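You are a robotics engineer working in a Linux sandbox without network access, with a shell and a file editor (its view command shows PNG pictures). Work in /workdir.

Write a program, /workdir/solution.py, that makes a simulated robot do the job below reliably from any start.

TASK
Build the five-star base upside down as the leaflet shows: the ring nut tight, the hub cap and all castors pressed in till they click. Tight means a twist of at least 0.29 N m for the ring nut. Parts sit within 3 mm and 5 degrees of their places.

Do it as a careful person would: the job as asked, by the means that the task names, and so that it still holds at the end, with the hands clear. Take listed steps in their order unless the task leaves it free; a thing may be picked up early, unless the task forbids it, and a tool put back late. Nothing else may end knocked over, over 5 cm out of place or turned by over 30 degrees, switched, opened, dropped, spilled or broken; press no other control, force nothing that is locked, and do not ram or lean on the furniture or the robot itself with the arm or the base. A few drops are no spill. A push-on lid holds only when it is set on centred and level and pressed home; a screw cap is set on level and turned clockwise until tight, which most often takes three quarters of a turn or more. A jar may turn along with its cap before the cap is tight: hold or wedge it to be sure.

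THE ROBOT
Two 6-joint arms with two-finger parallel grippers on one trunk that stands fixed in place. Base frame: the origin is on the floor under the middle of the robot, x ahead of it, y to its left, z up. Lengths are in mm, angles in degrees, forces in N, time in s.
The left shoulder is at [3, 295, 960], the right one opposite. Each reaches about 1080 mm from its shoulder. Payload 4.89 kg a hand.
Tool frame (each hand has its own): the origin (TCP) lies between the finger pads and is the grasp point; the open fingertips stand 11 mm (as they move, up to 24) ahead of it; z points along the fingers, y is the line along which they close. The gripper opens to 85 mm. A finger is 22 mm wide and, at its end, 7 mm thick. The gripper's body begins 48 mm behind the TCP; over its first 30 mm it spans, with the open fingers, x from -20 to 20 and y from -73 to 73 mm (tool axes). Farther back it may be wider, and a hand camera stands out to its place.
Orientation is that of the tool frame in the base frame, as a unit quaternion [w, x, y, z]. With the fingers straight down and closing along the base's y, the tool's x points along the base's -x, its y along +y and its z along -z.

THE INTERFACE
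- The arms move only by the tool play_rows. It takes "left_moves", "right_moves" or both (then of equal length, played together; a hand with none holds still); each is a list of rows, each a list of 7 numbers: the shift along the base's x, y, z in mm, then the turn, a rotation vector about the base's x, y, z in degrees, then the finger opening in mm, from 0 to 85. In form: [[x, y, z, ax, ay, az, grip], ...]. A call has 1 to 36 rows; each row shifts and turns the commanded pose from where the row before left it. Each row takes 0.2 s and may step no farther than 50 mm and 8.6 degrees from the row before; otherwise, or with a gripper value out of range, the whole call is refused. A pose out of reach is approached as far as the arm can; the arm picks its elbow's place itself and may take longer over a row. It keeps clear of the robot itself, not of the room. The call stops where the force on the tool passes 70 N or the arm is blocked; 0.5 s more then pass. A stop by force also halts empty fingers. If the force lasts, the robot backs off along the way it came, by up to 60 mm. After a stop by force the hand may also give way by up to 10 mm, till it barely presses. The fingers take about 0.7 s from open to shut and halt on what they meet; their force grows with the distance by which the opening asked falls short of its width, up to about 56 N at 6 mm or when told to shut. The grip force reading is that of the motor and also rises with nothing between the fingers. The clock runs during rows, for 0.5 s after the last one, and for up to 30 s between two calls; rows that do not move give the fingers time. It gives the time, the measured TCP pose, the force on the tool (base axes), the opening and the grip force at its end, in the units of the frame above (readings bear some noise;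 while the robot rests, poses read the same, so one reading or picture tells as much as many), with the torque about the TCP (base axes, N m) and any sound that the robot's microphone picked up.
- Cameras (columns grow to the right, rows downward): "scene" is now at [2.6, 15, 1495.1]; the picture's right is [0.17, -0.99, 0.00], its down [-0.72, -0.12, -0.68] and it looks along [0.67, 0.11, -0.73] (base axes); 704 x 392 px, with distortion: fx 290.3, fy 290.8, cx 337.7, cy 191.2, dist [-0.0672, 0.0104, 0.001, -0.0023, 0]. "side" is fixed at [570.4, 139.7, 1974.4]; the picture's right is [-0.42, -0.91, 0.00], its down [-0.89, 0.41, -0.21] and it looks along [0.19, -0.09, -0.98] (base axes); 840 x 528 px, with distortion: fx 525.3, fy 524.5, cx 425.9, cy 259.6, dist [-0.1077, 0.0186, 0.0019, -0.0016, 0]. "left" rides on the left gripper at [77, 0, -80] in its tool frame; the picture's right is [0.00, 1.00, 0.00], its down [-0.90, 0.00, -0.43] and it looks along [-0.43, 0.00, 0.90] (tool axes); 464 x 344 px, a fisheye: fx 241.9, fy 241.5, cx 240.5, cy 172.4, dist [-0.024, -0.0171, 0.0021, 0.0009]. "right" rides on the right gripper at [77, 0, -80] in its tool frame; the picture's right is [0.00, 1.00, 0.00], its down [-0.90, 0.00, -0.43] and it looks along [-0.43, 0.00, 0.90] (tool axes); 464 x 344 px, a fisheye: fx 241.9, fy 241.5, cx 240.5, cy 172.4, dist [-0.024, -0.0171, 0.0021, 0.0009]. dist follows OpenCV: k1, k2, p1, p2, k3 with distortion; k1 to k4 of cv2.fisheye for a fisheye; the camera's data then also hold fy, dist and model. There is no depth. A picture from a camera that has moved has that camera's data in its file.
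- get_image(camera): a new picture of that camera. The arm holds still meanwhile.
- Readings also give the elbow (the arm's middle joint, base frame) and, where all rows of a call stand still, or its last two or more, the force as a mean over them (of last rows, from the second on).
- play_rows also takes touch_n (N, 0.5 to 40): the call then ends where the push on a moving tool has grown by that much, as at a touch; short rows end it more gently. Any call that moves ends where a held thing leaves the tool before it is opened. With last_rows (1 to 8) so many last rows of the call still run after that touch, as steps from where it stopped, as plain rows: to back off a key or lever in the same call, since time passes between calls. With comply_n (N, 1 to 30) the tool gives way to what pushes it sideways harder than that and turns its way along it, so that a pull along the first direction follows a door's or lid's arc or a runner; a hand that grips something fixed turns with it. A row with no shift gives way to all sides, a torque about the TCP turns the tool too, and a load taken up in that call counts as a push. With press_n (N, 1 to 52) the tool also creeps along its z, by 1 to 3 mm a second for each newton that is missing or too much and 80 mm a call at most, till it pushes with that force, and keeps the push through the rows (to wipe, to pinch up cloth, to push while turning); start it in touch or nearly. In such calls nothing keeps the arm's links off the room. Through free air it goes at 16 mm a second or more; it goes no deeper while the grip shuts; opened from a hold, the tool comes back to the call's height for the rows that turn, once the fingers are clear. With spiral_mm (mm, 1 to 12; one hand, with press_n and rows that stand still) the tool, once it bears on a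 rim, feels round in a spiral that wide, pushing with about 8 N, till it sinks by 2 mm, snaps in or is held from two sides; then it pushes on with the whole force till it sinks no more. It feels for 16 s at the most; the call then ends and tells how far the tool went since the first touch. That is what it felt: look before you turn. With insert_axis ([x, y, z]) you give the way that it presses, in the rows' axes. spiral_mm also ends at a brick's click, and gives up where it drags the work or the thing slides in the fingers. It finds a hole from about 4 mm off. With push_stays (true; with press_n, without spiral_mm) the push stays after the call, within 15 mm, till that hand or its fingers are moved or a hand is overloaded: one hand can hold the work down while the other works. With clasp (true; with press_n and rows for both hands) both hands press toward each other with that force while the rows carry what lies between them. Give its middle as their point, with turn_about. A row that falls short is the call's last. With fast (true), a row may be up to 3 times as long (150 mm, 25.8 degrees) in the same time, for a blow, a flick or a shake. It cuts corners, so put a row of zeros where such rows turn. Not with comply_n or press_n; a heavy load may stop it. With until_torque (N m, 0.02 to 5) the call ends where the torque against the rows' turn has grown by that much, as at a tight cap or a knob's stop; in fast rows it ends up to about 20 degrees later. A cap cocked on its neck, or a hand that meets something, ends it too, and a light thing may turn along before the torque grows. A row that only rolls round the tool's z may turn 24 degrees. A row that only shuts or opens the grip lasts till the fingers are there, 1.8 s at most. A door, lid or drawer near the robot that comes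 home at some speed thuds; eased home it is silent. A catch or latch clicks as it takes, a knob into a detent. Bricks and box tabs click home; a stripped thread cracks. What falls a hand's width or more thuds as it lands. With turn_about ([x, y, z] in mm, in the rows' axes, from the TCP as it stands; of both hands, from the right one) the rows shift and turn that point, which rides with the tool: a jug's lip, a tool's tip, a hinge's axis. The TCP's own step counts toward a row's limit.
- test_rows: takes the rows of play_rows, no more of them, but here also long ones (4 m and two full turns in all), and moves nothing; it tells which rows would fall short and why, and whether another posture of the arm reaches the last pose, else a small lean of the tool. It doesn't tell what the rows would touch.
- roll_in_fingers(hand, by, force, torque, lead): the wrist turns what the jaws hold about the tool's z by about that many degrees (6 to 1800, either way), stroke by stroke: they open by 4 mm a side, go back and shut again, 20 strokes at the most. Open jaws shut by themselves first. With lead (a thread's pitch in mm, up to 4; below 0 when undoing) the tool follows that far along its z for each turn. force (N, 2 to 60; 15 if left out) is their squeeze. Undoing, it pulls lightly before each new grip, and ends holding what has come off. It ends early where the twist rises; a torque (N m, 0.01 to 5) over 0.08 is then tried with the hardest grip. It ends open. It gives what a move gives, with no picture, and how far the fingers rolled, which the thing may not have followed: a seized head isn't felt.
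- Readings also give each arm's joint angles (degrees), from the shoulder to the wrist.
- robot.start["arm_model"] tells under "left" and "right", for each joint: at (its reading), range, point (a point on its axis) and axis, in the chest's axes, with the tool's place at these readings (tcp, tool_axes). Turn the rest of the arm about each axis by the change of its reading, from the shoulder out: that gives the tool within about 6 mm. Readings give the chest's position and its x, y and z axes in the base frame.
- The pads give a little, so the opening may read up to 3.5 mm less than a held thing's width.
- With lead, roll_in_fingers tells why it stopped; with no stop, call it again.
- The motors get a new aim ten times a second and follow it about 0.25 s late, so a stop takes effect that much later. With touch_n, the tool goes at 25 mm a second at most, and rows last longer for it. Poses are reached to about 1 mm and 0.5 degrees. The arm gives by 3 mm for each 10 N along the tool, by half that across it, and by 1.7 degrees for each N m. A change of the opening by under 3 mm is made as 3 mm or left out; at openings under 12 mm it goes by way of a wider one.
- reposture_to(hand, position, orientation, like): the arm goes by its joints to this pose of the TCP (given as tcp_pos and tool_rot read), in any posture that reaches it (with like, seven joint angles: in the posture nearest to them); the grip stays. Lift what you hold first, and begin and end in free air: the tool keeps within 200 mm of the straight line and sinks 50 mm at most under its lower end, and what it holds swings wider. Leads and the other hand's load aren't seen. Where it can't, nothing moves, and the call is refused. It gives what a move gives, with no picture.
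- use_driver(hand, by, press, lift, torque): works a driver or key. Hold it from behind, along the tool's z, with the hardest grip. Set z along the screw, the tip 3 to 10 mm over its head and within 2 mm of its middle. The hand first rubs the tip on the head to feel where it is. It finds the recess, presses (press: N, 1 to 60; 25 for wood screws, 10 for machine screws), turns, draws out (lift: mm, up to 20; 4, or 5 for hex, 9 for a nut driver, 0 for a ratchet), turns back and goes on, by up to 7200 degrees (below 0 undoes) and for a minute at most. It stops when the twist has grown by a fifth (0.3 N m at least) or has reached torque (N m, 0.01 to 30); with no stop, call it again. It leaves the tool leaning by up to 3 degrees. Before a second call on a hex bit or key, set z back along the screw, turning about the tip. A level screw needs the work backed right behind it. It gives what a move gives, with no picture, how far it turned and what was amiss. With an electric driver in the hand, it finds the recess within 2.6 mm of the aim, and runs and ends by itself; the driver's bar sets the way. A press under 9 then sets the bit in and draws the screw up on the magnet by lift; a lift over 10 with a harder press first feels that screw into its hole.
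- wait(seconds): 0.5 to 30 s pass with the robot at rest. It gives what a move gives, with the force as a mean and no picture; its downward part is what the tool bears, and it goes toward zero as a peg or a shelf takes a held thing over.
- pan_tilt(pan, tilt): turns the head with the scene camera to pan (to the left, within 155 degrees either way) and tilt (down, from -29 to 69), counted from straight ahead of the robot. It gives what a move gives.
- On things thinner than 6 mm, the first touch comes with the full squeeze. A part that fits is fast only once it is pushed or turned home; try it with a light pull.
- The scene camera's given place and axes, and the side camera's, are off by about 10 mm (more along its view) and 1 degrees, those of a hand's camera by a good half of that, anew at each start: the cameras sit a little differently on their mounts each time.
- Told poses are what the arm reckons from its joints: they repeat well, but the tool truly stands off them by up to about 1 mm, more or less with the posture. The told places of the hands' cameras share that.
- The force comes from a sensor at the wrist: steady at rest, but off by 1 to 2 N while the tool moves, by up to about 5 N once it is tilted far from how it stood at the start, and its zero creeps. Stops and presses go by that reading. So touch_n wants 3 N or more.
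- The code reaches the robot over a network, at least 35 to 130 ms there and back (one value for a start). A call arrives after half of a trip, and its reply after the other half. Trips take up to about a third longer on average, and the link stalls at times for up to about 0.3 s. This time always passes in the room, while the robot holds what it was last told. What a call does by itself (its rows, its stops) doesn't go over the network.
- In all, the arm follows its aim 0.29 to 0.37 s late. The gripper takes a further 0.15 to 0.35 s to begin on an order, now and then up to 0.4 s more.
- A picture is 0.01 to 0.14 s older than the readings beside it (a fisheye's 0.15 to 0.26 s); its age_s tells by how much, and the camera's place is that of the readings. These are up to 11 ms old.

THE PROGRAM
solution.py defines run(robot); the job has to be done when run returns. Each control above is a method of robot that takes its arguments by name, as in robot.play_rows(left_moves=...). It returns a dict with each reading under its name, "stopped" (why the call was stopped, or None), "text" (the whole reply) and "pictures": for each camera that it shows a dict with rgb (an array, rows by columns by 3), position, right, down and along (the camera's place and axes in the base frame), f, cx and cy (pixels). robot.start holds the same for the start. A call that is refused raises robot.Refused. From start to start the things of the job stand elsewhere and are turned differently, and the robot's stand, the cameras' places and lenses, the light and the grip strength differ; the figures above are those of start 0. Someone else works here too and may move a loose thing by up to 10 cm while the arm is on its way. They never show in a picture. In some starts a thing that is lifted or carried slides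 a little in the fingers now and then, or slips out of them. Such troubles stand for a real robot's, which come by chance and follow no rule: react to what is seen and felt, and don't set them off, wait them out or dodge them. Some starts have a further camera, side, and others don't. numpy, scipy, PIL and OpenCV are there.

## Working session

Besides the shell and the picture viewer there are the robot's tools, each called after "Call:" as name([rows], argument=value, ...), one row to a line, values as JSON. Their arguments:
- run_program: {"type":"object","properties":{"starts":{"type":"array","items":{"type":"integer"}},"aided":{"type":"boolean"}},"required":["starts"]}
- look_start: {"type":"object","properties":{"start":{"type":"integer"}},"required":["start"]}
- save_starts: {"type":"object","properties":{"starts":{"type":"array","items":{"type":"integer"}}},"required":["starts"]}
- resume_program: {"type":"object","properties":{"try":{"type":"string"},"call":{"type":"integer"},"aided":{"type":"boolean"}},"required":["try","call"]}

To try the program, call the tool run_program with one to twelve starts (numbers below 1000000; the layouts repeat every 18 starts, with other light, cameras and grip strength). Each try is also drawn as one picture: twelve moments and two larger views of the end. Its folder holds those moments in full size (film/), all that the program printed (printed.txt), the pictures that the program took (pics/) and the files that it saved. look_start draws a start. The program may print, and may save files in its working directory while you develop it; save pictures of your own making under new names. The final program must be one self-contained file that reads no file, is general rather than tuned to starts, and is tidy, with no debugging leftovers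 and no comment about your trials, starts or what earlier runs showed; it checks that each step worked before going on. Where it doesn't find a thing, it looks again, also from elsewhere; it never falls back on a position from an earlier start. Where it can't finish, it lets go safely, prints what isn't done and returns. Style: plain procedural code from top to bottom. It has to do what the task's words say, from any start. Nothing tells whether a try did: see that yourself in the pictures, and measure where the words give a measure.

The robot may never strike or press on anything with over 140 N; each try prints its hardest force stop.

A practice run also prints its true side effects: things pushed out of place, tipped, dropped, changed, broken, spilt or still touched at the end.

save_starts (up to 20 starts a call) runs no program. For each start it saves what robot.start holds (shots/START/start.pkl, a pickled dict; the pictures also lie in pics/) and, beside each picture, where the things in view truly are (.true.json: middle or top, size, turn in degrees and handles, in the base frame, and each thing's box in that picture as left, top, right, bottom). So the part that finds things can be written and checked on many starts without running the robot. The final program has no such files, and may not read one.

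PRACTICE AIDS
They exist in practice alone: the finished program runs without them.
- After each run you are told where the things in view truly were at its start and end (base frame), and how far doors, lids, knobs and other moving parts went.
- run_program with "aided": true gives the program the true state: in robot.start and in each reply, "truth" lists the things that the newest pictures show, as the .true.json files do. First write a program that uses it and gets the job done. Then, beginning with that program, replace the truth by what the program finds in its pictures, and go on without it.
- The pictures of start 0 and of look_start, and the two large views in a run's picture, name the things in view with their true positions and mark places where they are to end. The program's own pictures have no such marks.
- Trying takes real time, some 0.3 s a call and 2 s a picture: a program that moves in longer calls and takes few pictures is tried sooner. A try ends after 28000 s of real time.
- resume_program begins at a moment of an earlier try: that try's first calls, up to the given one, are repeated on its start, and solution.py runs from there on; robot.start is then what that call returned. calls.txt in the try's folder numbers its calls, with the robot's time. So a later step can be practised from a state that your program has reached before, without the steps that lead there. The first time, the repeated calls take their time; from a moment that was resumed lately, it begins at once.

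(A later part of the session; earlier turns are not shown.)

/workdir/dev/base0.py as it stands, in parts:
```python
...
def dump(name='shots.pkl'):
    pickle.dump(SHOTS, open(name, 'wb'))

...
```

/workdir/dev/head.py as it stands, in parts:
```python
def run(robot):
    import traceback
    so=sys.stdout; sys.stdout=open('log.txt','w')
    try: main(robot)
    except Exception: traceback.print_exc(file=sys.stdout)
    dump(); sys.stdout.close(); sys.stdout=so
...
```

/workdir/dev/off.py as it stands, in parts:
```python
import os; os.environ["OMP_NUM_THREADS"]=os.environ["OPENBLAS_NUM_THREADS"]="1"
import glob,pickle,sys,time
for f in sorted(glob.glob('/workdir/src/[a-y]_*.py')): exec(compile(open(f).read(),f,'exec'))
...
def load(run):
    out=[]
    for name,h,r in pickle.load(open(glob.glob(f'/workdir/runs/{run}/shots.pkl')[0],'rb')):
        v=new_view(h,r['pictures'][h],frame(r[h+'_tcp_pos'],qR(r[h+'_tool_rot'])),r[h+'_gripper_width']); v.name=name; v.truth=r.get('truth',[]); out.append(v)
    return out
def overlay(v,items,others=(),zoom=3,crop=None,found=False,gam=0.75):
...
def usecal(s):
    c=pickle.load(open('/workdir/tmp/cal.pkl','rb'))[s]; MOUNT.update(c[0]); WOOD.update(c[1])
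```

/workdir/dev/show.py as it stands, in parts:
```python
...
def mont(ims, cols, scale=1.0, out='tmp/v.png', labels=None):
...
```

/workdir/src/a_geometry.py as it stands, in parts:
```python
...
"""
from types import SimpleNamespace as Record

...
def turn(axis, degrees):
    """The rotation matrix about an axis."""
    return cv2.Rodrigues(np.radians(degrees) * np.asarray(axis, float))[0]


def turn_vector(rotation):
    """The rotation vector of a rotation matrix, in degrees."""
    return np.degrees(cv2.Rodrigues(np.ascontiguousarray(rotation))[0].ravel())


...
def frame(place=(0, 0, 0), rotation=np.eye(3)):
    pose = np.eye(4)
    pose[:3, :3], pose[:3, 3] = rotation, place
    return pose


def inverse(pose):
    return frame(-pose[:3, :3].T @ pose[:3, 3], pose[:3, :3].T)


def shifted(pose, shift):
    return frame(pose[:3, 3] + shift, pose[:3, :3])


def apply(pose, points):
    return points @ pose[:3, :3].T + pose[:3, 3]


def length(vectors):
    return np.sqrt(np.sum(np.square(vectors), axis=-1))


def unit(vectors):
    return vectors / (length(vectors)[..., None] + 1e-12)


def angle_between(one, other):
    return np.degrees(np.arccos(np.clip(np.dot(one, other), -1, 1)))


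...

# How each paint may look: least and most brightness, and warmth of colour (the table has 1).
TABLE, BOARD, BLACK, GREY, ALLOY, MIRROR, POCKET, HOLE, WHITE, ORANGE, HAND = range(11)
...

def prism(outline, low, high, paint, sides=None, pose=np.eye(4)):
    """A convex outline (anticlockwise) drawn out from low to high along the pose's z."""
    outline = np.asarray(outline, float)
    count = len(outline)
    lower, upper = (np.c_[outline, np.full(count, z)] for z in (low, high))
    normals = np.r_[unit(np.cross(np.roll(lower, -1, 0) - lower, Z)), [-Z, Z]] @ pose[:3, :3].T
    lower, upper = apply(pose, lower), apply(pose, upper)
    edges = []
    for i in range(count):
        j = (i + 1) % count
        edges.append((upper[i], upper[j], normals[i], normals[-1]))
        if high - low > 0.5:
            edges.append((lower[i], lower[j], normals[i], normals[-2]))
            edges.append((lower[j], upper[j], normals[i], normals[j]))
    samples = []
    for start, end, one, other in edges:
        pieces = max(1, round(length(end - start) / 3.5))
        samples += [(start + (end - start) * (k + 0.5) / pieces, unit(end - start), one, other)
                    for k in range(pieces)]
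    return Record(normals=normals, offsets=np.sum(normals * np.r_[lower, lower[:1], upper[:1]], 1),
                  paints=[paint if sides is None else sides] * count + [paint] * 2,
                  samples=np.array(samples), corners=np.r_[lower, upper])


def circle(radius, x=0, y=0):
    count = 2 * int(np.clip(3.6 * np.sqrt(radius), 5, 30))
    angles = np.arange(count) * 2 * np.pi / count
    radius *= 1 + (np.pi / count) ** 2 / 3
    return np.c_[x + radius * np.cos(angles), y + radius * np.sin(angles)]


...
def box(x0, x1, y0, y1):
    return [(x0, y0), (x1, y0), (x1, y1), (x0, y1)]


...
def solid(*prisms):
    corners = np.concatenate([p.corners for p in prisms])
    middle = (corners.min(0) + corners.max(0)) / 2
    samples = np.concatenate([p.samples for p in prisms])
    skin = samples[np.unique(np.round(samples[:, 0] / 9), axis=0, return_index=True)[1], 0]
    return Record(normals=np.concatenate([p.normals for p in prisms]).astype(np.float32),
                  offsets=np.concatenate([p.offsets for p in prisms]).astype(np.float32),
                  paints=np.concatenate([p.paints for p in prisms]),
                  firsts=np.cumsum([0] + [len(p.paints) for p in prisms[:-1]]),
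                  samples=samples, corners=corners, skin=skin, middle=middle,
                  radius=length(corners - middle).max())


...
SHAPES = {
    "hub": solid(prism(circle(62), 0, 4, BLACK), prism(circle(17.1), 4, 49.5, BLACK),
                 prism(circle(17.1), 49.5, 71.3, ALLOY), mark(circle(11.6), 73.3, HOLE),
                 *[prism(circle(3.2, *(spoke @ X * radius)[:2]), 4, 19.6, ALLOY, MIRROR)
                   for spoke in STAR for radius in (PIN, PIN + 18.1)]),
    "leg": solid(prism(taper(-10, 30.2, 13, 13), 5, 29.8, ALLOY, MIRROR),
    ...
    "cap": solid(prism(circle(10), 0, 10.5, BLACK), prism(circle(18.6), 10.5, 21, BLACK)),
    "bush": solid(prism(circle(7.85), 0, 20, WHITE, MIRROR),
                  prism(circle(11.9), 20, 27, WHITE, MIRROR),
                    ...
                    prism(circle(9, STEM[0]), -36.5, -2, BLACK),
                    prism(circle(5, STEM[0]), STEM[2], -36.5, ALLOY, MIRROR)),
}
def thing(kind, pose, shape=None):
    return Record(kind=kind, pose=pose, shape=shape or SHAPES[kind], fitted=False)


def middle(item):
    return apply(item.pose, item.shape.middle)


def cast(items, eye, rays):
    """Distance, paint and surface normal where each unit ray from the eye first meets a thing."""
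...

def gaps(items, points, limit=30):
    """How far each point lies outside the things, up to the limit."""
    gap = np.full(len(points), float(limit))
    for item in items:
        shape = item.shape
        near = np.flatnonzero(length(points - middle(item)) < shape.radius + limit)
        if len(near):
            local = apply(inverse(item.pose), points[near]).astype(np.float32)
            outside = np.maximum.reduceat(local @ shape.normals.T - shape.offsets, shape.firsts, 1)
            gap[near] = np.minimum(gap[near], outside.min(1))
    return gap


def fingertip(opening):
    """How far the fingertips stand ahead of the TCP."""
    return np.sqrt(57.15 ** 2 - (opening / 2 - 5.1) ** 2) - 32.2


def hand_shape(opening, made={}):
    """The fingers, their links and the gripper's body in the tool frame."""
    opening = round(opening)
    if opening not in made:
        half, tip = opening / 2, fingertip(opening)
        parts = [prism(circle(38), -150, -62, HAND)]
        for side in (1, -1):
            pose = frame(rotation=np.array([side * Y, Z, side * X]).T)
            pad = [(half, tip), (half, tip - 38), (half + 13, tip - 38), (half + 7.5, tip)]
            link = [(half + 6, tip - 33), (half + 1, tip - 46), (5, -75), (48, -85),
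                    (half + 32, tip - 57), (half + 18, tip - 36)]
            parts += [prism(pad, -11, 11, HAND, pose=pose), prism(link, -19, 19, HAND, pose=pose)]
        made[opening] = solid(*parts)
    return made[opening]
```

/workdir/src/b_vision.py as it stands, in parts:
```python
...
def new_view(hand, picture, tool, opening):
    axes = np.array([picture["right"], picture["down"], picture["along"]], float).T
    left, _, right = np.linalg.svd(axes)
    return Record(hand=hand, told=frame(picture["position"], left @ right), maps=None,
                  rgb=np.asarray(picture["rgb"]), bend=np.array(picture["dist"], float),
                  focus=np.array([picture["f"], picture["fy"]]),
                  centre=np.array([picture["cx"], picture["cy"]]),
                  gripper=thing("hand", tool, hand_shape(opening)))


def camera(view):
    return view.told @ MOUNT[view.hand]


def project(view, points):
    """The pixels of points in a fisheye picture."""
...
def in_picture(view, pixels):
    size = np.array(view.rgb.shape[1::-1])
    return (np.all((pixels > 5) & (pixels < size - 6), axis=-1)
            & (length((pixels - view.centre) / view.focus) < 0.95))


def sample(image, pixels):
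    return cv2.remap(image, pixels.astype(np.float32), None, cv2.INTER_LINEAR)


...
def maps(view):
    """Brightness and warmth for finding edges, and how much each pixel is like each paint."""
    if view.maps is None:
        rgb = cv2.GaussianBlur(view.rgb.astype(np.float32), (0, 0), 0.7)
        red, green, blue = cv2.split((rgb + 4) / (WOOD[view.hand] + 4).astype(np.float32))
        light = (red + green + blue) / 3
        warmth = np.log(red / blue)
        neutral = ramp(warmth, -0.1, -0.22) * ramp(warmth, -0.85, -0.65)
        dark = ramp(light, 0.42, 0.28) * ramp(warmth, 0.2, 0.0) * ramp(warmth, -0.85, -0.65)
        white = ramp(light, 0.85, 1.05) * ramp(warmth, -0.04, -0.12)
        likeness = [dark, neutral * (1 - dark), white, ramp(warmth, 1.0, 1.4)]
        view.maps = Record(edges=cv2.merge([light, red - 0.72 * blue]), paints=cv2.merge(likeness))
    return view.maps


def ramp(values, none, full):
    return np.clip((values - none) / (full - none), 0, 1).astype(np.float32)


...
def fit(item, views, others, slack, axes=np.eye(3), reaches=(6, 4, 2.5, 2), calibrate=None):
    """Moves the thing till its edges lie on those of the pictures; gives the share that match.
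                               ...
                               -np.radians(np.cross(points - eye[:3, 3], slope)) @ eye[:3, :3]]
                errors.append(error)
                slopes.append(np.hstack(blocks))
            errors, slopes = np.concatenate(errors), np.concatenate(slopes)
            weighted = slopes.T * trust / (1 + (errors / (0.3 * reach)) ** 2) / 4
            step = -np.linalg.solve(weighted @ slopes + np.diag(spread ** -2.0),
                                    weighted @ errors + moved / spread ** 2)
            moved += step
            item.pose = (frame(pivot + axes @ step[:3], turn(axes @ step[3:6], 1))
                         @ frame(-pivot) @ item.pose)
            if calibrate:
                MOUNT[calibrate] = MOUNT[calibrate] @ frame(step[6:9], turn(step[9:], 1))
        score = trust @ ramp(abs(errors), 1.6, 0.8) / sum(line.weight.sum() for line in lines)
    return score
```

View /workdir/tmp/v.png

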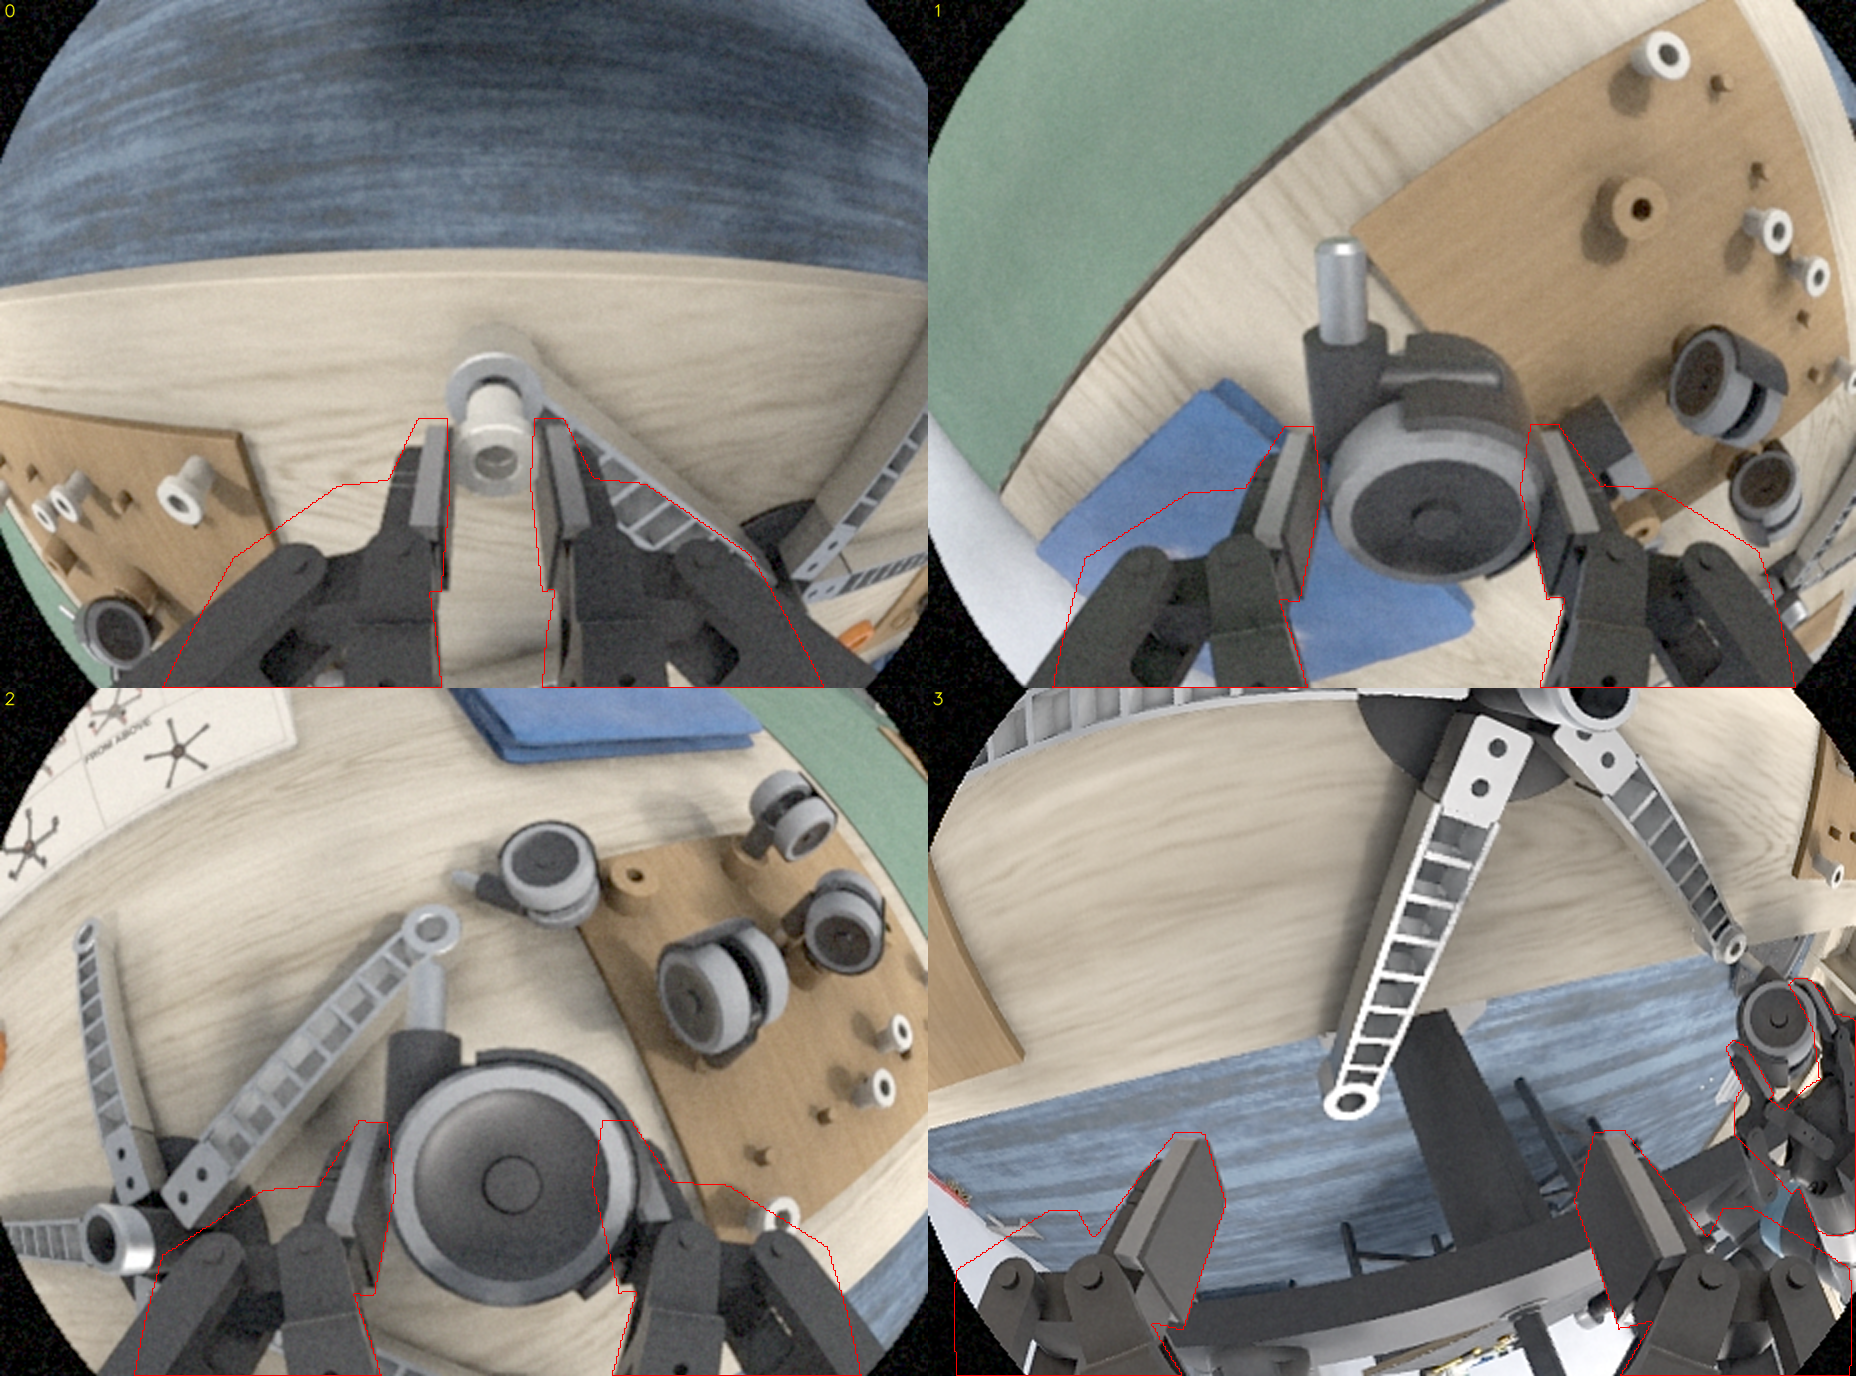

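```bash
cd /workdir; ls runs/009_start0/film runs/009_start0/pics | head -50; python3 - <<'E'
exec(open('dev/off.py').read())
from PIL import Image
ims=[]
for s,c,box_ in ((0,'side',(660,220,800,340)),(0,'scene',(300,90,420,190)),(0,'scene',(560,100,700,220))):
    im=np.array(Image.open(f'shots/{s}/pics/000_{c}.png').convert('RGB')); x0,y0,x1,y1=box_
    ims.append(cv2.resize((255*(im[y0:y1,x0:x1]/255.)**.6).astype(np.uint8),None,fx=4.5,fy=4.5,interpolation=cv2.INTER_CUBIC))
mont(ims,3)
d=pickle.load(open('shots/0/start.pkl','rb')); print(d['arm_model'])
E
```

```text
runs/009_start0/film:
00_152s.png
01_169s.png
02_178s.png
03_199s.png
04_214s.png
05_237s.png
06_251s.png
07_298s.png
08_317s.png
09_354s.png
10_373s.png
11_397s.png

runs/009_start0/pics:
075_right.json
075_right.png
080_right.json
080_right.png
083_right.json
083_right.png
085_right.json
085_right.png
091_right.json
091_right.png
099_right.json
099_right.png
104_right.json
104_right.png
110_right.json
110_right.png
112_right.json
112_right.png
116_right.json
116_right.png
119_right.json
119_right.png
121_left.json
121_left.png
123_left.json
123_left.png
124_right.json
124_right.png
130_right.json
130_right.png
131_left.json
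131_left.png
133_right.json
133_right.png
139_right.json
{'left': {'at': [24.53, 17.83, 0.0, 86.65, 104.5, 89.98, 24.59], 'range': [[-170.0, 170.0], [-95.0, 112.0], [0.0, 0.0], [2.0, 164.0], [-66.0, 273.0], [-170.0, 170.0], [-175.0, 175.0]], 'point': [[60.0, 420.0, 0.0], [2.7, 294.5, 0.0], [2.7, 294.5, 0.0], [175.5, 359.6, 404.6], [520.8, 202.0, 306.6], [468.1, 86.5, 306.6], [559.1, 44.9, 206.6]], 'axis': [[0.0, 0.0, -1.0], [0.4151, 0.9098, 0.0], [0.0, 0.0, 0.0], [0.4151, 0.9098, 0.0], [-0.4151, -0.9098, 0.0], [0.9098, -0.4151, 0.0005], [-0.0002, 0.0006, 1.0]], 'slides': [False, False, False, False, False, False, False], 'tcp': [559.1, 44.9, 64.6], 'tool_axes': [[-1.0, -0.0011, -0.0002], [-0.0011, 1.0, -0.0006], [0.0002, -0.0006, -1.0]]}, 'right': {'at': [-17.95, -9.09, 0.0, 115.25, 106.18, 90.02, -17.98], 'range': [[-170.0, 170.0], [-95.0, 112.0], [0.0, 0.0], [2.0, 164.0], [-66.0, 273.0], [-170.0, 170.0], [-175.0, 175.0]], 'point': [[60.0, -420.0, 0.0], [102.5, -288.7, 0.0], [102.5, -288.7, 0.0], [-1.7, -392.7, 419.7], [356.5, -508.7, 310.5], [395.6, -387.9, 310.5], [490.8, -418.8, 210.6]], 'axis': [[0.0, 0.0, 1.0], [0.3082, 0.9513, 0.0], [0.0, 0.0, 0.0], [0.3082, 0.9513, 0.0], [-0.3082, -0.9513, 0.0], [-0.9513, 0.3082, -0.0002], [0.0001, -0.0004, -1.0]], 'slides': [False, False, False, False, False, False, False], 'tcp': [490.8, -418.8, 68.5], 'tool_axes': [[-1.0, -0.0004, -0.0001], [-0.0004, 1.0, -0.0004], [0.0001, -0.0004, -1.0]]}}
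```

View /workdir/tmp/v.png

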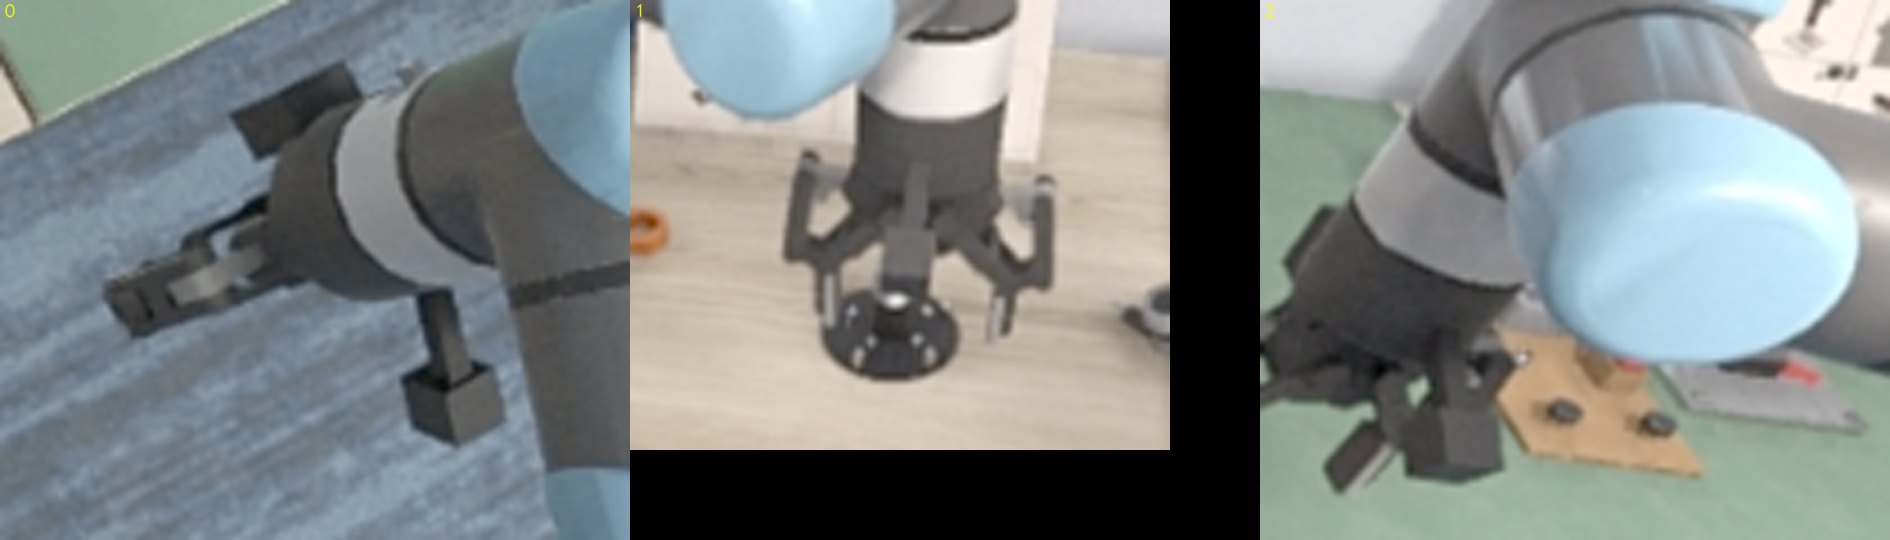

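```bash
cd /workdir; cat > tmp/t2.py <<'E'
exec(open('dev/off.py').read())
import json
def feat(v):
    rgb=cv2.GaussianBlur(v.rgb.astype(np.float32),(0,0),.7); r,g,b=cv2.split((rgb+4)/(WOOD[v.hand]+4).astype(np.float32))
    return cv2.merge([(r+g+b)/3,np.log(r/b),np.log(g*g/(r*b))/2])
def at(V,P):
    out=[]
    for h in HANDS:
        best=None
        for v in V:
            if v.hand!=h: continue
            px=project(v,P); d=unit(P-camera(v)[:3,3])[:,2].mean()
            if in_picture(v,px).all() and (px[:,1]<215).all() and d<-.75 and (best is None or d<best[0]): best=(d,np.median(sample(feat(v),px[None])[0],0))
        if best: out.append(best[1])
    return out
S={}
for s in range(12):
    V=load(f'007_start{s}'); usecal(s); T={}
    for v in V:
        for t in v.truth: T[(t['name'],tuple(np.round(np.array(t['centre'])/5)))]=t
    V=[v for v in V if v.name=='survey']
    ring=lambda c,r,z:np.c_[circle(r,c[0],c[1]),np.full(len(circle(r)),z)]
    legs=[t for t in T.values() if 'leg' in t['name']]
    for t in T.values():
        c=t['centre'];n=t['name']
        if 'hub' in n: S.setdefault('hub',[]).extend(at(V,ring(c,45,744)))
        if 'plate' in n: S.setdefault('plate',[]).extend(at(V,ring(c,45,752)))
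        if 'nut' in n: S.setdefault('nut',[]).extend(at(V,ring(c,22,c[2]+9)))
        if 'cap' in n: S.setdefault('cap',[]).extend(at(V,ring(c,8,c[2]+10))); print(s,t['name'],c,t['tilt'])
        if 'bush' in n and t['tilt']<5: S.setdefault('bush',[]).extend(at(V,ring(c,9,c[2]+13.5)))
        if 'leg' in n: S.setdefault('leg',[]).extend(at(V,ring(c,8,c[2]+15)))
    x0=np.median([t['centre'][0] for t in legs])-165; y1=max(t['centre'][1] for t in legs)
    S.setdefault('floor',[]).extend(at(V,ring([x0-40,330],15,740))+at(V,ring([x0-40,-330],15,740)))
    S.setdefault('green',[]).extend(at(V,ring([750,y1-1260],15,740)))
    S.setdefault('board',[]).extend(at(V,ring([x0+310,y1-120],8,749)))
    for y in (450,550,650): S.setdefault('table',[]).extend(at(V,ring([x0+60,y1-y],20,740)))
for k,a in S.items():
    a=np.array(a); print(k,len(a),*[np.percentile(a[:,i],[0,10,50,90,100]) for i in range(3)])
E
python3 tmp/t2.py
```

```text
hub 18 [0.18 0.18 0.2  0.22 0.24] [-0.3  -0.3  -0.27 -0.24 -0.22] [-0.05 -0.04 -0.04 -0.03 -0.03]
leg 60 [0.34 0.38 0.44 0.51 0.62] [-0.28 -0.27 -0.25 -0.23 -0.22] [-0.04 -0.03 -0.03 -0.02 -0.02]
bush 55 [0.84 0.99 1.21 1.38 1.51] [-0.18 -0.15 -0.14 -0.11 -0.1 ] [-0.03 -0.02 -0.02 -0.01 -0.01]
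plate 7 [0.14 0.15 0.18 0.21 0.23] [-0.36 -0.35 -0.32 -0.31 -0.3 ] [-0.05 -0.05 -0.04 -0.04 -0.04]
floor 7 [0.3  0.32 0.37 0.48 0.49] [-0.62 -0.6  -0.57 -0.54 -0.53] [-0.03 -0.03 -0.03 -0.02 -0.02]
green 11 [0.68 0.69 0.73 0.8  0.8 ] [-0.3  -0.29 -0.27 -0.26 -0.26] [0.15 0.16 0.17 0.18 0.18]
board 12 [0.43 0.45 0.49 0.57 0.59] [0.4  0.4  0.43 0.46 0.46] [0.02 0.03 0.03 0.04 0.04]
table 52 [0.61 0.69 0.89 1.03 1.09] [-0.01  0.    0.01  0.02  0.04] [-0.   -0.    0.    0.01  0.01]
```

```bash
cd /workdir; ls shots/0 shots/0/pics; python3 - <<'E'
import json,glob
for s in range(18):
    T={}
    for f in glob.glob(f'shots/{s}/pics/*.true.json'):
        d=json.load(open(f))
        for t in (d if isinstance(d,list) else d['things']): T[(t['name'],tuple(t['centre']))]=t
    from collections import Counter
    print(s,dict(Counter(k[0].split()[-1] for k in T)),[(t['name'],t['centre'],t['tilt']) for t in T.values() if 'cap' in t['name'] or 'nut' in t['name']])
print(list(T.values())[0])
E
```

```text
shots/0:
pics
start.pkl

shots/0/pics:
000_left.json
000_left.png
000_left.true.json
000_right.json
000_right.png
000_right.true.json
000_scene.json
000_scene.png
000_scene.true.json
000_side.json
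000_side.png
000_side.true.json
0 {'hub': 1, 'leg': 5, 'bush': 5, 'plate': 1, 'castor': 4} []
1 {'hub': 1, 'leg': 5, 'bush': 5, 'plate': 1, 'castor': 4} []
2 {'hub': 1, 'leg': 5, 'bush': 5, 'plate': 1, 'castor': 4} []
3 {'hub': 1, 'leg': 5, 'bush': 5, 'plate': 1, 'castor': 4} []
4 {'hub': 1, 'leg': 5, 'bush': 5, 'plate': 1, 'castor': 4} []
5 {'hub': 1, 'leg': 5, 'bush': 5, 'plate': 1, 'castor': 4} []
6 {'hub': 1, 'leg': 5, 'bush': 5, 'plate': 1, 'castor': 4} []
7 {'hub': 1, 'leg': 5, 'bush': 5, 'plate': 1, 'castor': 4} []
8 {'hub': 1, 'leg': 5, 'bush': 5, 'plate': 1, 'castor': 4} []
9 {'hub': 1, 'leg': 5, 'bush': 5, 'plate': 1, 'castor': 4} []
10 {'hub': 1, 'leg': 5, 'bush': 5, 'plate': 1, 'castor': 4} []
11 {'hub': 1, 'leg': 5, 'bush': 5, 'plate': 1, 'castor': 4} []
12 {'hub': 1, 'leg': 5, 'bush': 5, 'plate': 1, 'castor': 4} []
13 {'hub': 1, 'leg': 5, 'bush': 5, 'plate': 1, 'castor': 4} []
14 {'hub': 1, 'leg': 5, 'bush': 5, 'plate': 1, 'castor': 4} []
15 {'hub': 1, 'leg': 5, 'bush': 5, 'plate': 1, 'castor': 4} []
16 {'hub': 1, 'leg': 5, 'bush': 5, 'plate': 1, 'castor': 4} []
17 {'hub': 1, 'leg': 5, 'bush': 5, 'plate': 1, 'castor': 4} []
{'name': 'star base hub', 'centre': [891.0, 217.0, 777.0], 'size': [124.0, 124.0, 74.0], 'yaw': -114.0, 'tilt': 0, 'foot_top_z': [740.0, 814.0], 'box': [230, 223, 285, 273]}
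```

```bash
cd /workdir; python3 - <<'E'
s=open('src/a_geometry.py').read()
a=s.index('# How each paint may look'); b=s.index('def prism(')
s=s[:a]+'''TABLE, BOARD, BLACK, GREY, ALLOY, MIRROR, PALE, POCKET, HOLE, WHITE, ORANGE, HAND = range(12)
# How each paint may look: its least and most brightness and its warmth of colour (the table has
# 1 of each), then how far it passes for dark, grey, white and orange.
LOOKS = np.array([(0.6, 1.0, 1, 0, 0, 0, 0), (0.35, 0.55, 1.2, 0, 0, 0, 0),
                  (0.05, 0.3, 0, 0.9, 0.2, 0, 0), (0.35, 0.8, 0, 0.2, 0.9, 0, 0),
                  (0.45, 1.3, 0, 0.1, 0.9, 0.1, 0), (0.1, 1.3, np.nan, 0, 0, 0, 0),
                  (0.1, 1.3, np.nan, 0, 0.5, 0.4, 0), (0.2, 0.44, 0, 0.4, 0.6, 0, 0),
                  (0, 0.04, np.nan, 0.3, 0.4, 0, 0), (1.01, 1.4, 0.3, 0, 0.1, 0.9, 0),
                  (0.32, 0.7, 3, 0, 0, 0, 1), (0.05, 0.7, 0, 0, 0, 0, 0)])


'''+s[b:]
s=s.replace("WHITE, MIRROR)","WHITE, PALE)").replace("-36.5, ALLOY, MIRROR)","-36.5, ALLOY, PALE)")
s=s.replace("samples=samples, corners=corners, skin=skin, middle=middle,","prisms=prisms, samples=samples, corners=corners, middle=middle,")
s=s.replace("""    skin = samples[np.unique(np.round(samples[:, 0] / 9), axis=0, return_index=True)[1], 0]\n""","")
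a=s.index('def gaps('); b=s.index('def fingertip(')
s=s[:a]+s[b:]
a=s.index('def hand_shape(')
s=s[:a]+'''@lru_cache
def hand_shape(opening):
    """The fingers, their links and the gripper's body in the tool frame."""
    half, tip = opening / 2, fingertip(opening)
    parts = [prism(circle(38), -150, -72, HAND), prism(box(-20, 20, -14, 14), -72, -50, HAND)]
    for side in (1, -1):
        pose = frame(rotation=np.array([side * Y, Z, side * X]).T)
        pad = [(half, tip), (half, tip - 38), (half + 15, tip - 38), (half + 7.5, tip)]
        link = [(half + 6, tip - 38), (half, tip - 45), (5, -75), (50, -92),
                (half + 32, tip - 53), (half + 28, tip - 44)]
        parts += [prism(pad, -11, 11, HAND, pose=pose), prism(link, -18, 18, HAND, pose=pose)]
    return solid(*parts)
'''
s=s.replace("from types import","from functools import lru_cache\nfrom types import")
s=s.replace('''def apply(pose''','''def turned(pose, rotation, pivot):
    return frame(pivot, rotation) @ shifted(pose, -pivot)


def apply(pose''')
open('src/a_geometry.py','w').write(s)
s=open('src/b_vision.py').read()
s=s.replace("hand_shape(opening)))","hand_shape(round(opening))))")
a=s.index("        neutral = ramp(warmth"); b=s.index("    return view.maps")
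s=s[:a]+'''        neutral = (ramp(warmth, -0.04, -0.14) * ramp(warmth, -0.56, -0.44)
                   * ramp(np.log(green ** 2 / (red * blue)), 0.26, 0.14))
        dark, white = ramp(light, 0.42, 0.26), ramp(light, 0.7, 1.0)
        likeness = [neutral * dark, neutral * (1 - dark - white), neutral * white,
                    ramp(warmth, 0.7, 1.0)]
        view.maps = Record(edges=cv2.merge([light, red - 0.72 * blue]), paints=cv2.merge(likeness),
                           warmth=warmth)
'''+s[b:]
s=s.replace('''            item.pose = (frame(pivot + axes @ step[:3], turn(axes @ step[3:6], 1))
                         @ frame(-pivot) @ item.pose)
''','''            item.pose = shifted(turned(item.pose, turn(axes @ step[3:6], 1), pivot), axes @ step[:3])
''')
open('src/b_vision.py','w').write(s.rstrip()+'\n')
E
cat > src/c_finding.py <<'E'
# ----------------------------------------------------------------------------------- finding

TOP = 740                                       # the height of the table
SCENE = Record(parts=[], fixtures=[], boards=[], front=None)
COUNTS = {"hub": 1, "plate": 1, "leg": 5, "castor": 5, "nut": 1, "bush": 5, "cap": 1}
# How each part may rest: its lean from upright, after what yaw it looks the same, and a step of yaw.
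RESTS = {"hub": [(0, 72, 6)], "plate": [(0, 1, 1)], "leg": [(0, 360, 5)], "nut": [(0, 1, 1)],
         "castor": [(0, 360, 15), (90, 360, 15), (-90, 360, 15)],
         "bush": [(0, 1, 1), (78.6, 360, 20), (180, 1, 1)], "cap": [(0, 1, 1), (180, 1, 1)]}


def ground(spot):
    """The height of the table or of a board at a spot."""
    return TOP + 9 * any(np.all(abs(apply(inverse(b.pose), spot)[:2]) < b.shape.corners.max(0)[:2])
                         for b in SCENE.boards)


def resting(kind, lean, yaw, spot):
    """A part with its middle over the spot, resting on what is there."""
    item = thing(kind, frame(rotation=turn(Z, yaw) @ turn(X, lean)))
    shift = spot - middle(item)
    shift[2] = ground(spot) - apply(item.pose, item.shape.corners)[:, 2].min()
    return thing(kind, shifted(item.pose, shift))


def lattice(centre, count, pitch):
    """A level square of points, count of them to each side of the centre."""
    steps = pitch * np.arange(-count, count + 1)
    return centre + steps[:, None, None] * X + steps[:, None] * Y


def visible(view, points, others=()):
    """Which points lie in the picture, with neither the hand nor another thing in line."""
    eye = camera(view)[:3, 3]
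    far = cast([view.gripper, *others], eye, unit(points.reshape(-1, 3) - eye))[0]
    return in_picture(view, project(view, points)) & np.isinf(far).reshape(points.shape[:-1])


def best_views(views, spot, count):
    """The views that show a spot largest and with the least slant."""
    def merit(view):
        sight = camera(view)[:3, 3] - spot
        return visible(view, lattice(spot, 2, 15)).mean() * sight[2] / length(sight) ** 2
    return sorted(views, key=merit, reverse=True)[:count]


def match(kind, views, spot, reach, others, pitch, stride=1):
    """Resting poses within reach of a spot, best first, with how well the paints there agree."""
    found = []
    size = int((1.2 * SHAPES[kind].radius + 8) / pitch)
    span, rim = int(reach / pitch), np.ones((2 * int(6 / pitch) + 1,) * 2, np.uint8)
    for lean, period, step in RESTS[kind]:
        centre = middle(resting(kind, lean, 0, spot))
        wide, images = lattice(centre, size + span, pitch), []
        for view in views:
            valid = visible(view, wide, others).astype(np.float32)
            paints = sample(maps(view).paints, project(view, wide)) * valid[..., None]
            images.append((paints, cv2.merge([np.sum(paints ** 2, -1), valid])))
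        for yaw in range(0, period, step * stride):
            item, agree, total = resting(kind, lean, yaw, spot), 0, 0
            for view, (paints, energy) in zip(views, images):
                eye = camera(view)[:3, 3]
                rays = unit(lattice(centre, size, pitch) - eye)
                paint = cast([item], eye, rays.reshape(-1, 3))[1].reshape(rays.shape[:2])
                expected = LOOKS[paint, 3:].astype(np.float32)
                window = cv2.dilate(np.float32(paint != TABLE), rim) * (paint != MIRROR)
                weights = cv2.merge([window, np.sum(expected ** 2, -1)])
                agree = agree + 2 * cv2.matchTemplate(paints, expected, cv2.TM_CCORR)
                total = total + cv2.matchTemplate(energy, weights, cv2.TM_CCORR)
            score = agree / (total + 0.2 * weights[..., 1].sum())
            for row, column in np.argwhere((score == cv2.dilate(score, np.ones((7, 7))))
                                           & (score > 0.25)):
                shift = pitch * np.array([row - span, column - span, 0])
                found.append((score[row, column], thing(kind, shifted(item.pose, shift))))
    return sorted(found, key=lambda pair: -pair[0])


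def recognise(kind, views, spot, others):
    """The part of this kind that lies near a spot, with its merit."""
    views = best_views(views, spot, 3)
    best, tried = (0, None), []
    pitch = np.clip(SHAPES[kind].radius / 25, 1.2, 2.5)
    for agreement, item in match(kind, views[:2], spot, 18, others, pitch):
        rotation = item.pose[:3, :3]
        if len(tried) < 3 and all(length(turn_vector(rotation @ r.T)) > 25 for r in tried):
            tried.append(rotation)
            lean = 8 if kind in ("castor", "bush") else 2
            edges = fit(item, views, others, [5, 5, 4, lean, lean, 8], reaches=(6, 4, 3, 2))
            best = max(best, (agreement * edges, item), key=lambda pair: pair[0])
    return best


def search(kind, views, others, count):
    """Looks through the views for up to count parts of a kind, besides the things known."""
    spots = []
    pitch = np.clip(SHAPES[kind].radius / 15, 2.5, 4)
    for view in views:
        below = camera(view)[:3, 3] * (1, 1, 0) + TOP * Z
        spots += match(kind, [view], below, 220, others, pitch, stride=2)
    found, tried = [], []
    for _, guess in sorted(spots, key=lambda pair: -pair[0]):
        spot = middle(guess)
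        if len(tried) < count + 4 and all(length((spot - s)[:2]) > 25 for s in tried):
            tried.append(spot)
            found.append(recognise(kind, views, spot, others))
    parts = []
    for merit, item in sorted(found, key=lambda pair: -pair[0]):
        if merit > 0.2 and all(length(middle(item) - middle(p)) > 22 for p in parts):
            parts.append(item)
            item.merit = merit
    return parts[:count]
E
cat >> dev/off.py <<'E'

import json
def truths(s):
    T={}
    for f in glob.glob(f'/workdir/shots/{s}/pics/*.true.json'):
        d=json.load(open(f))
        for t in (d if isinstance(d,list) else d['things']): T[(t['name'],tuple(t['centre']))]=t
    return list(T.values())
def boxcentre(it):
    c=apply(it.pose,it.shape.corners); return (c.min(0)+c.max(0))/2
E
cat > tmp/t3.py <<'E'
exec(open('dev/off.py').read())
for s in map(int,sys.argv[1:]):
    V=load(f'007_start{s}'); usecal(s); V=[v for v in V if v.name=='survey']; T=truths(s); parts=[]
    for kind,n in COUNTS.items():
        t0=time.time(); f=search(kind,V,parts,n+3); out=[]
        for it in f:
            c=middle(it); tt=[t for t in T if t['name'].endswith(kind)]
            d=min([length((c-t['centre'])[:2]) for t in tt] or [-1])
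            out.append('%.2f(%d,%d°)'%(it.merit,d,angle_between(it.pose[:3,2],Z)))
        print(s,kind,'%.1fs'%(time.time()-t0),*out); parts+=f[:n]
    pickle.dump([(p.kind,p.pose) for p in parts],open(f'tmp/parts{s}.pkl','wb'))
E
python3 tmp/t3.py 0 3
```

```text
0 hub 4.0s 0.63(2,0°) 0.22(547,2°)
0 plate 0.6s 0.81(2,0°)
0 leg 32.1s 0.76(2,2°) 0.74(2,1°) 0.68(2,6°) 0.55(2,0°) 0.33(36,1°)
0 castor 15.4s 0.45(3,2°) 0.44(77,1°) 0.36(2,86°) 0.36(1,87°) 0.34(25,101°) 0.30(21,83°)
0 nut 1.0s 0.76(-1,0°)
0 bush 5.0s 0.71(1,0°) 0.60(1,0°) 0.49(0,2°) 0.46(1,2°) 0.44(1,2°)
0 cap 1.9s 0.67(-1,0°)
3 hub 4.5s 0.62(0,0°) 0.26(500,2°)
3 plate 0.7s 0.85(0,0°)
3 leg 34.0s 0.72(0,0°) 0.68(0,1°) 0.39(38,2°) 0.37(38,1°) 0.36(39,0°) 0.35(6,0°) 0.30(76,2°) 0.28(57,0°)
3 castor 15.5s 0.58(1,88°) 0.58(3,90°) 0.45(24,89°) 0.42(163,3°) 0.40(5,85°)
3 nut 1.0s 0.79(-1,0°)
3 bush 5.2s 0.64(2,0°) 0.63(2,1°) 0.62(2,1°) 0.45(2,0°) 0.26(231,77°)
3 cap 1.8s 0.80(-1,0°)
```

```bash
cd /workdir; cat > tmp/t4.py <<'E'
exec(open('dev/off.py').read())
import cProfile,pstats
s=0;V=load(f'007_start{s}'); usecal(s); V=[v for v in V if v.name=='survey']
cv2.setNumThreads(1)
for k in ('leg','castor'):
    cProfile.run("search(k,V,[],5)",'tmp/prof'); pstats.Stats('tmp/prof').sort_stats('tottime').print_stats(7)
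print({k:len(v.offsets) for k,v in SHAPES.items()})
E
python3 tmp/t4.py | grep -v '^$' | cut -c1-150
```

```text
Mon Dec 28 01:50:49 2026    tmp/prof
         691576 function calls in 29.320 seconds
   Ordered by: internal time
   List reduced from 183 to 7 due to restriction <7>
   ncalls  tottime  percall  cumtime  percall filename:lineno(function)
     4660    8.745    0.002    8.745    0.002 {method 'reduceat' of 'numpy.ufunc' objects}
     3168    7.960    0.003    7.960    0.003 {matchTemplate}
     2006    7.837    0.004   17.778    0.009 /workdir/src/a_geometry.py:194(cast)
    17114    1.741    0.000    1.741    0.000 {method 'reduce' of 'numpy.ufunc' objects}
       17    0.591    0.035   26.977    1.587 /workdir/src/c_finding.py:47(match)
     1673    0.222    0.000    0.235    0.000 /workdir/src/c_finding.py:26(lattice)
     2716    0.163    0.000    0.408    0.000 /workdir/src/b_vision.py:22(project)
Mon Dec 28 01:51:02 2026    tmp/prof
         724368 function calls in 13.053 seconds
   Ordered by: internal time
   List reduced from 181 to 7 due to restriction <7>
   ncalls  tottime  percall  cumtime  percall filename:lineno(function)
     3168    5.769    0.002    5.769    0.002 {matchTemplate}
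     2058    2.918    0.001    5.028    0.002 /workdir/src/a_geometry.py:194(cast)
     4764    1.602    0.000    1.602    0.000 {method 'reduceat' of 'numpy.ufunc' objects}
    17337    0.711    0.000    0.711    0.000 {method 'reduce' of 'numpy.ufunc' objects}
       17    0.285    0.017   11.523    0.678 /workdir/src/c_finding.py:47(match)
     2820    0.139    0.000    0.374    0.000 /workdir/src/b_vision.py:22(project)
    19748    0.122    0.000    0.122    0.000 /workdir/src/a_geometry.py:51(apply)
{'hub': 284, 'leg': 144, 'plate': 124, 'nut': 102, 'cap': 56, 'bush': 84, 'castor': 158}
```

```bash
cd /workdir; python3 - <<'E'
s=open('src/c_finding.py').read()
a=s.index('def lattice(')
s=s[:a]+'''def lattice(centre, half, pitch):
    """A level grid of points that reaches half (along x, along y) to each side of the centre."""
    rows, columns = (pitch * np.arange(-n, n + 1) for n in np.broadcast_to(half, 2) // pitch)
    return centre + rows[:, None, None] * X + columns[:, None] * Y


def fill(image, points, value):
    """Paints the convex hull of the points."""
    cv2.fillConvexPoly(image, cv2.convexHull(np.round(points * 4).astype(np.int32)), value, shift=2)


def visible(view, points, others=()):
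    """1 for points that lie in the picture with neither the hand nor another thing in line."""
    free = np.ones(view.rgb.shape[:2], np.float32)
    for item in [view.gripper, *others]:
        for part in item.shape.prisms:
            fill(free, project(view, apply(item.pose, part.corners)), 0)
    pixels = project(view, points)
    return sample(cv2.erode(free, np.ones((5, 5))), pixels) * in_picture(view, pixels)


def best_views(views, spot, count):
    """The views that show a spot largest and with the least slant."""
    def merit(view):
        sight = camera(view)[:3, 3] - spot
        return visible(view, lattice(spot, 30, 15)).mean() * sight[2] / length(sight) ** 2
    return sorted(views, key=merit, reverse=True)[:count]


def mosaic(views, points, layer, others=()):
    """A map's values on a grid of points, each from the view most nearly above it, and which
    points were seen at all."""
    values, best = None, np.zeros(points.shape[:2])
    for view in views:
        steep = unit(camera(view)[:3, 3] - points)[..., 2] * visible(view, points, others)
        seen = sample(getattr(maps(view), layer), project(view, points))
        values = 0 * seen if values is None else values
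        better = steep > np.maximum(best, 0.45)
        values[better], best[better] = seen[better], steep[better]
    return values, np.float32(best > 0)


def agreement(item, eye, centre, pitch, paints, seen):
    """For each shift of a part over a map: its paints' overlap with the map's, and their sum."""
    rays = unit(lattice(centre, 1.15 * item.shape.radius + 12, pitch) - eye)
    paint = cast([item], eye, rays.reshape(-1, 3))[1].reshape(rays.shape[:2])
    expected = LOOKS[paint, 3:].astype(np.float32)
    rim = np.ones((2 * int(6 / pitch) + 1,) * 2)
    window = cv2.dilate(np.float32(paint != TABLE), rim) * (paint != MIRROR)
    weights = cv2.merge([window, np.sum(expected ** 2, -1)])
    total = cv2.matchTemplate(cv2.merge([np.sum(paints ** 2, -1), 0.8 * seen + 0.2]), weights,
                              cv2.TM_CCORR)
    return np.array([2 * cv2.matchTemplate(paints, expected, cv2.TM_CCORR), total])


def guesses(kind, views, others, centre, half):
    """Resting poses, best first, that suit the paints of the views as seen from above."""
    pitch, found = np.clip(SHAPES[kind].radius // 10, 3, 5), []
    centre = np.array([*centre[:2], TOP + 30.0])
    layer = mosaic(views, lattice(centre, half, pitch), "paints", others)
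    for lean, period, step in RESTS[kind]:
        for yaw in range(0, period, step):
            overlap, total = agreement(resting(kind, lean, yaw, centre), centre + 2000 * Z,
                                       centre, pitch, *layer)
            score = overlap / total
            for peak in np.argwhere((score == cv2.dilate(score, np.ones((7, 7)))) & (score > 0.25)):
                spot = centre + np.r_[pitch * (peak - np.array(score.shape) // 2), 0]
                found.append(Record(score=score[tuple(peak)], lean=lean, yaw=yaw, spot=spot))
    return sorted(found, key=lambda guess: -guess.score)


def recognise(kind, views, rivals, others):
    """Tries rival guesses at one part in the nearest views; gives the best and its merit."""
    spot = rivals[0].spot
    views, pitch = best_views(views, spot, 3), np.clip(SHAPES[kind].radius / 25, 1, 3)
    wide = lattice(spot, 1.15 * SHAPES[kind].radius + 40, pitch)
    layers = [(camera(v)[:3, 3], mosaic([v], wide, "paints", others)) for v in views[:2]]
    ranked = []
    for guess in rivals:
        item = resting(kind, guess.lean, guess.yaw, spot)
        overlap, total = sum(agreement(item, eye, spot, pitch, *layer) for eye, layer in layers)
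        score = overlap / total
        peak = np.unravel_index(np.argmax(score), score.shape)
        item.pose[:2, 3] += pitch * (peak - np.array(score.shape) // 2)
        ranked.append((score[peak], item))
    best, tried = (0, None), []
    for score, item in sorted(ranked, key=lambda pair: -pair[0]):
        rotation = item.pose[:3, :3]
        if len(tried) < 3 and all(length(turn_vector(rotation @ r.T)) > 20 for r in tried):
            tried.append(rotation)
            lean = 8 if kind in ("castor", "bush") else 1
            edges = fit(item, views, others, [5, 5, 4, lean, lean, 8], reaches=(6, 4, 3, 2))
            best = max(best, (score * edges, item), key=lambda pair: pair[0])
    return best


def search(kind, views, others, count, centre=(780, 140), half=(370, 800)):
    """Looks through the views for up to count parts of a kind, besides the things known."""
    left, found = guesses(kind, views, others, centre, half), []
    while left and len(found) < count + 3:
        near = [length(guess.spot - left[0].spot) < 28 for guess in left]
        rivals = [guess for guess, close in zip(left, near) if close]
        found.append(recognise(kind, views, rivals[:40 if kind == "castor" else 12], others))
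        left = [guess for guess, close in zip(left, near) if not close]
    parts = []
    for merit, item in sorted(found, key=lambda pair: -pair[0]):
        if merit > 0.2 and all(length(middle(item) - middle(p)) > 22 for p in parts):
            parts.append(item)
            item.merit = merit
    return parts[:count]
'''
s=s.replace('"leg": [(0, 360, 5)]','"leg": [(0, 360, 6)]')
open('src/c_finding.py','w').write(s)
E
sed -i 's/^import glob,pickle,sys,time/import glob,pickle,sys,time,cv2; cv2.setNumThreads(1)/' dev/off.py
python3 tmp/t3.py 0 3
```

```text
0 hub 3.6s 0.67(2,0°) 0.23(547,1°)
0 plate 0.6s 0.86(2,0°)
0 leg 7.2s 0.79(1,0°) 0.76(2,0°) 0.71(2,0°) 0.56(2,0°) 0.40(36,0°)
0 castor 8.2s 0.48(3,2°) 0.47(77,1°) 0.41(1,81°) 0.36(4,85°) 0.36(25,101°)
0 nut 0.5s 0.81(-1,0°)
0 bush 3.6s 0.77(1,0°) 0.52(0,2°) 0.49(1,2°) 0.49(1,0°) 0.46(1,2°)
0 cap 1.0s 0.72(-1,0°)
3 hub 3.3s 0.67(0,0°) 0.26(500,1°)
3 plate 0.5s 0.88(0,0°)
3 leg 7.3s 0.73(0,0°) 0.68(0,0°) 0.37(38,0°) 0.35(3,0°) 0.33(58,0°) 0.30(39,0°) 0.30(77,0°) 0.28(78,0°)
3 castor 8.8s 0.64(1,88°) 0.57(2,90°) 0.46(26,89°) 0.44(2,79°) 0.42(24,85°) 0.40(1,89°)
3 nut 0.6s 0.84(-1,0°)
3 bush 3.7s 0.69(2,0°) 0.67(2,1°) 0.67(2,1°) 0.49(2,0°) 0.29(456,75°) 0.21(427,74°)
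3 cap 1.0s 0.84(-1,0°)
```

```bash
cd /workdir; cat > tmp/t5.py <<'E'
exec(open('dev/off.py').read())
ims=[]
kinds=sys.argv[1].split(',')
for s in map(int,sys.argv[2:]):
    V=load(f'007_start{s}'); usecal(s); V=[v for v in V if v.name=='survey']
    P=[thing(k,p) for k,p in pickle.load(open(f'tmp/parts{s}.pkl','rb'))]
    for it in P:
        if it.kind in kinds:
            v=best_views(V,middle(it),1)[0]; z=3 if it.kind!='leg' else 1.6; ims.append(overlay(v,[it],P,zoom=z,crop=360))
mont(ims,5)
E
python3 tmp/t5.py leg,castor 0 3
```

```text
(no output)
```

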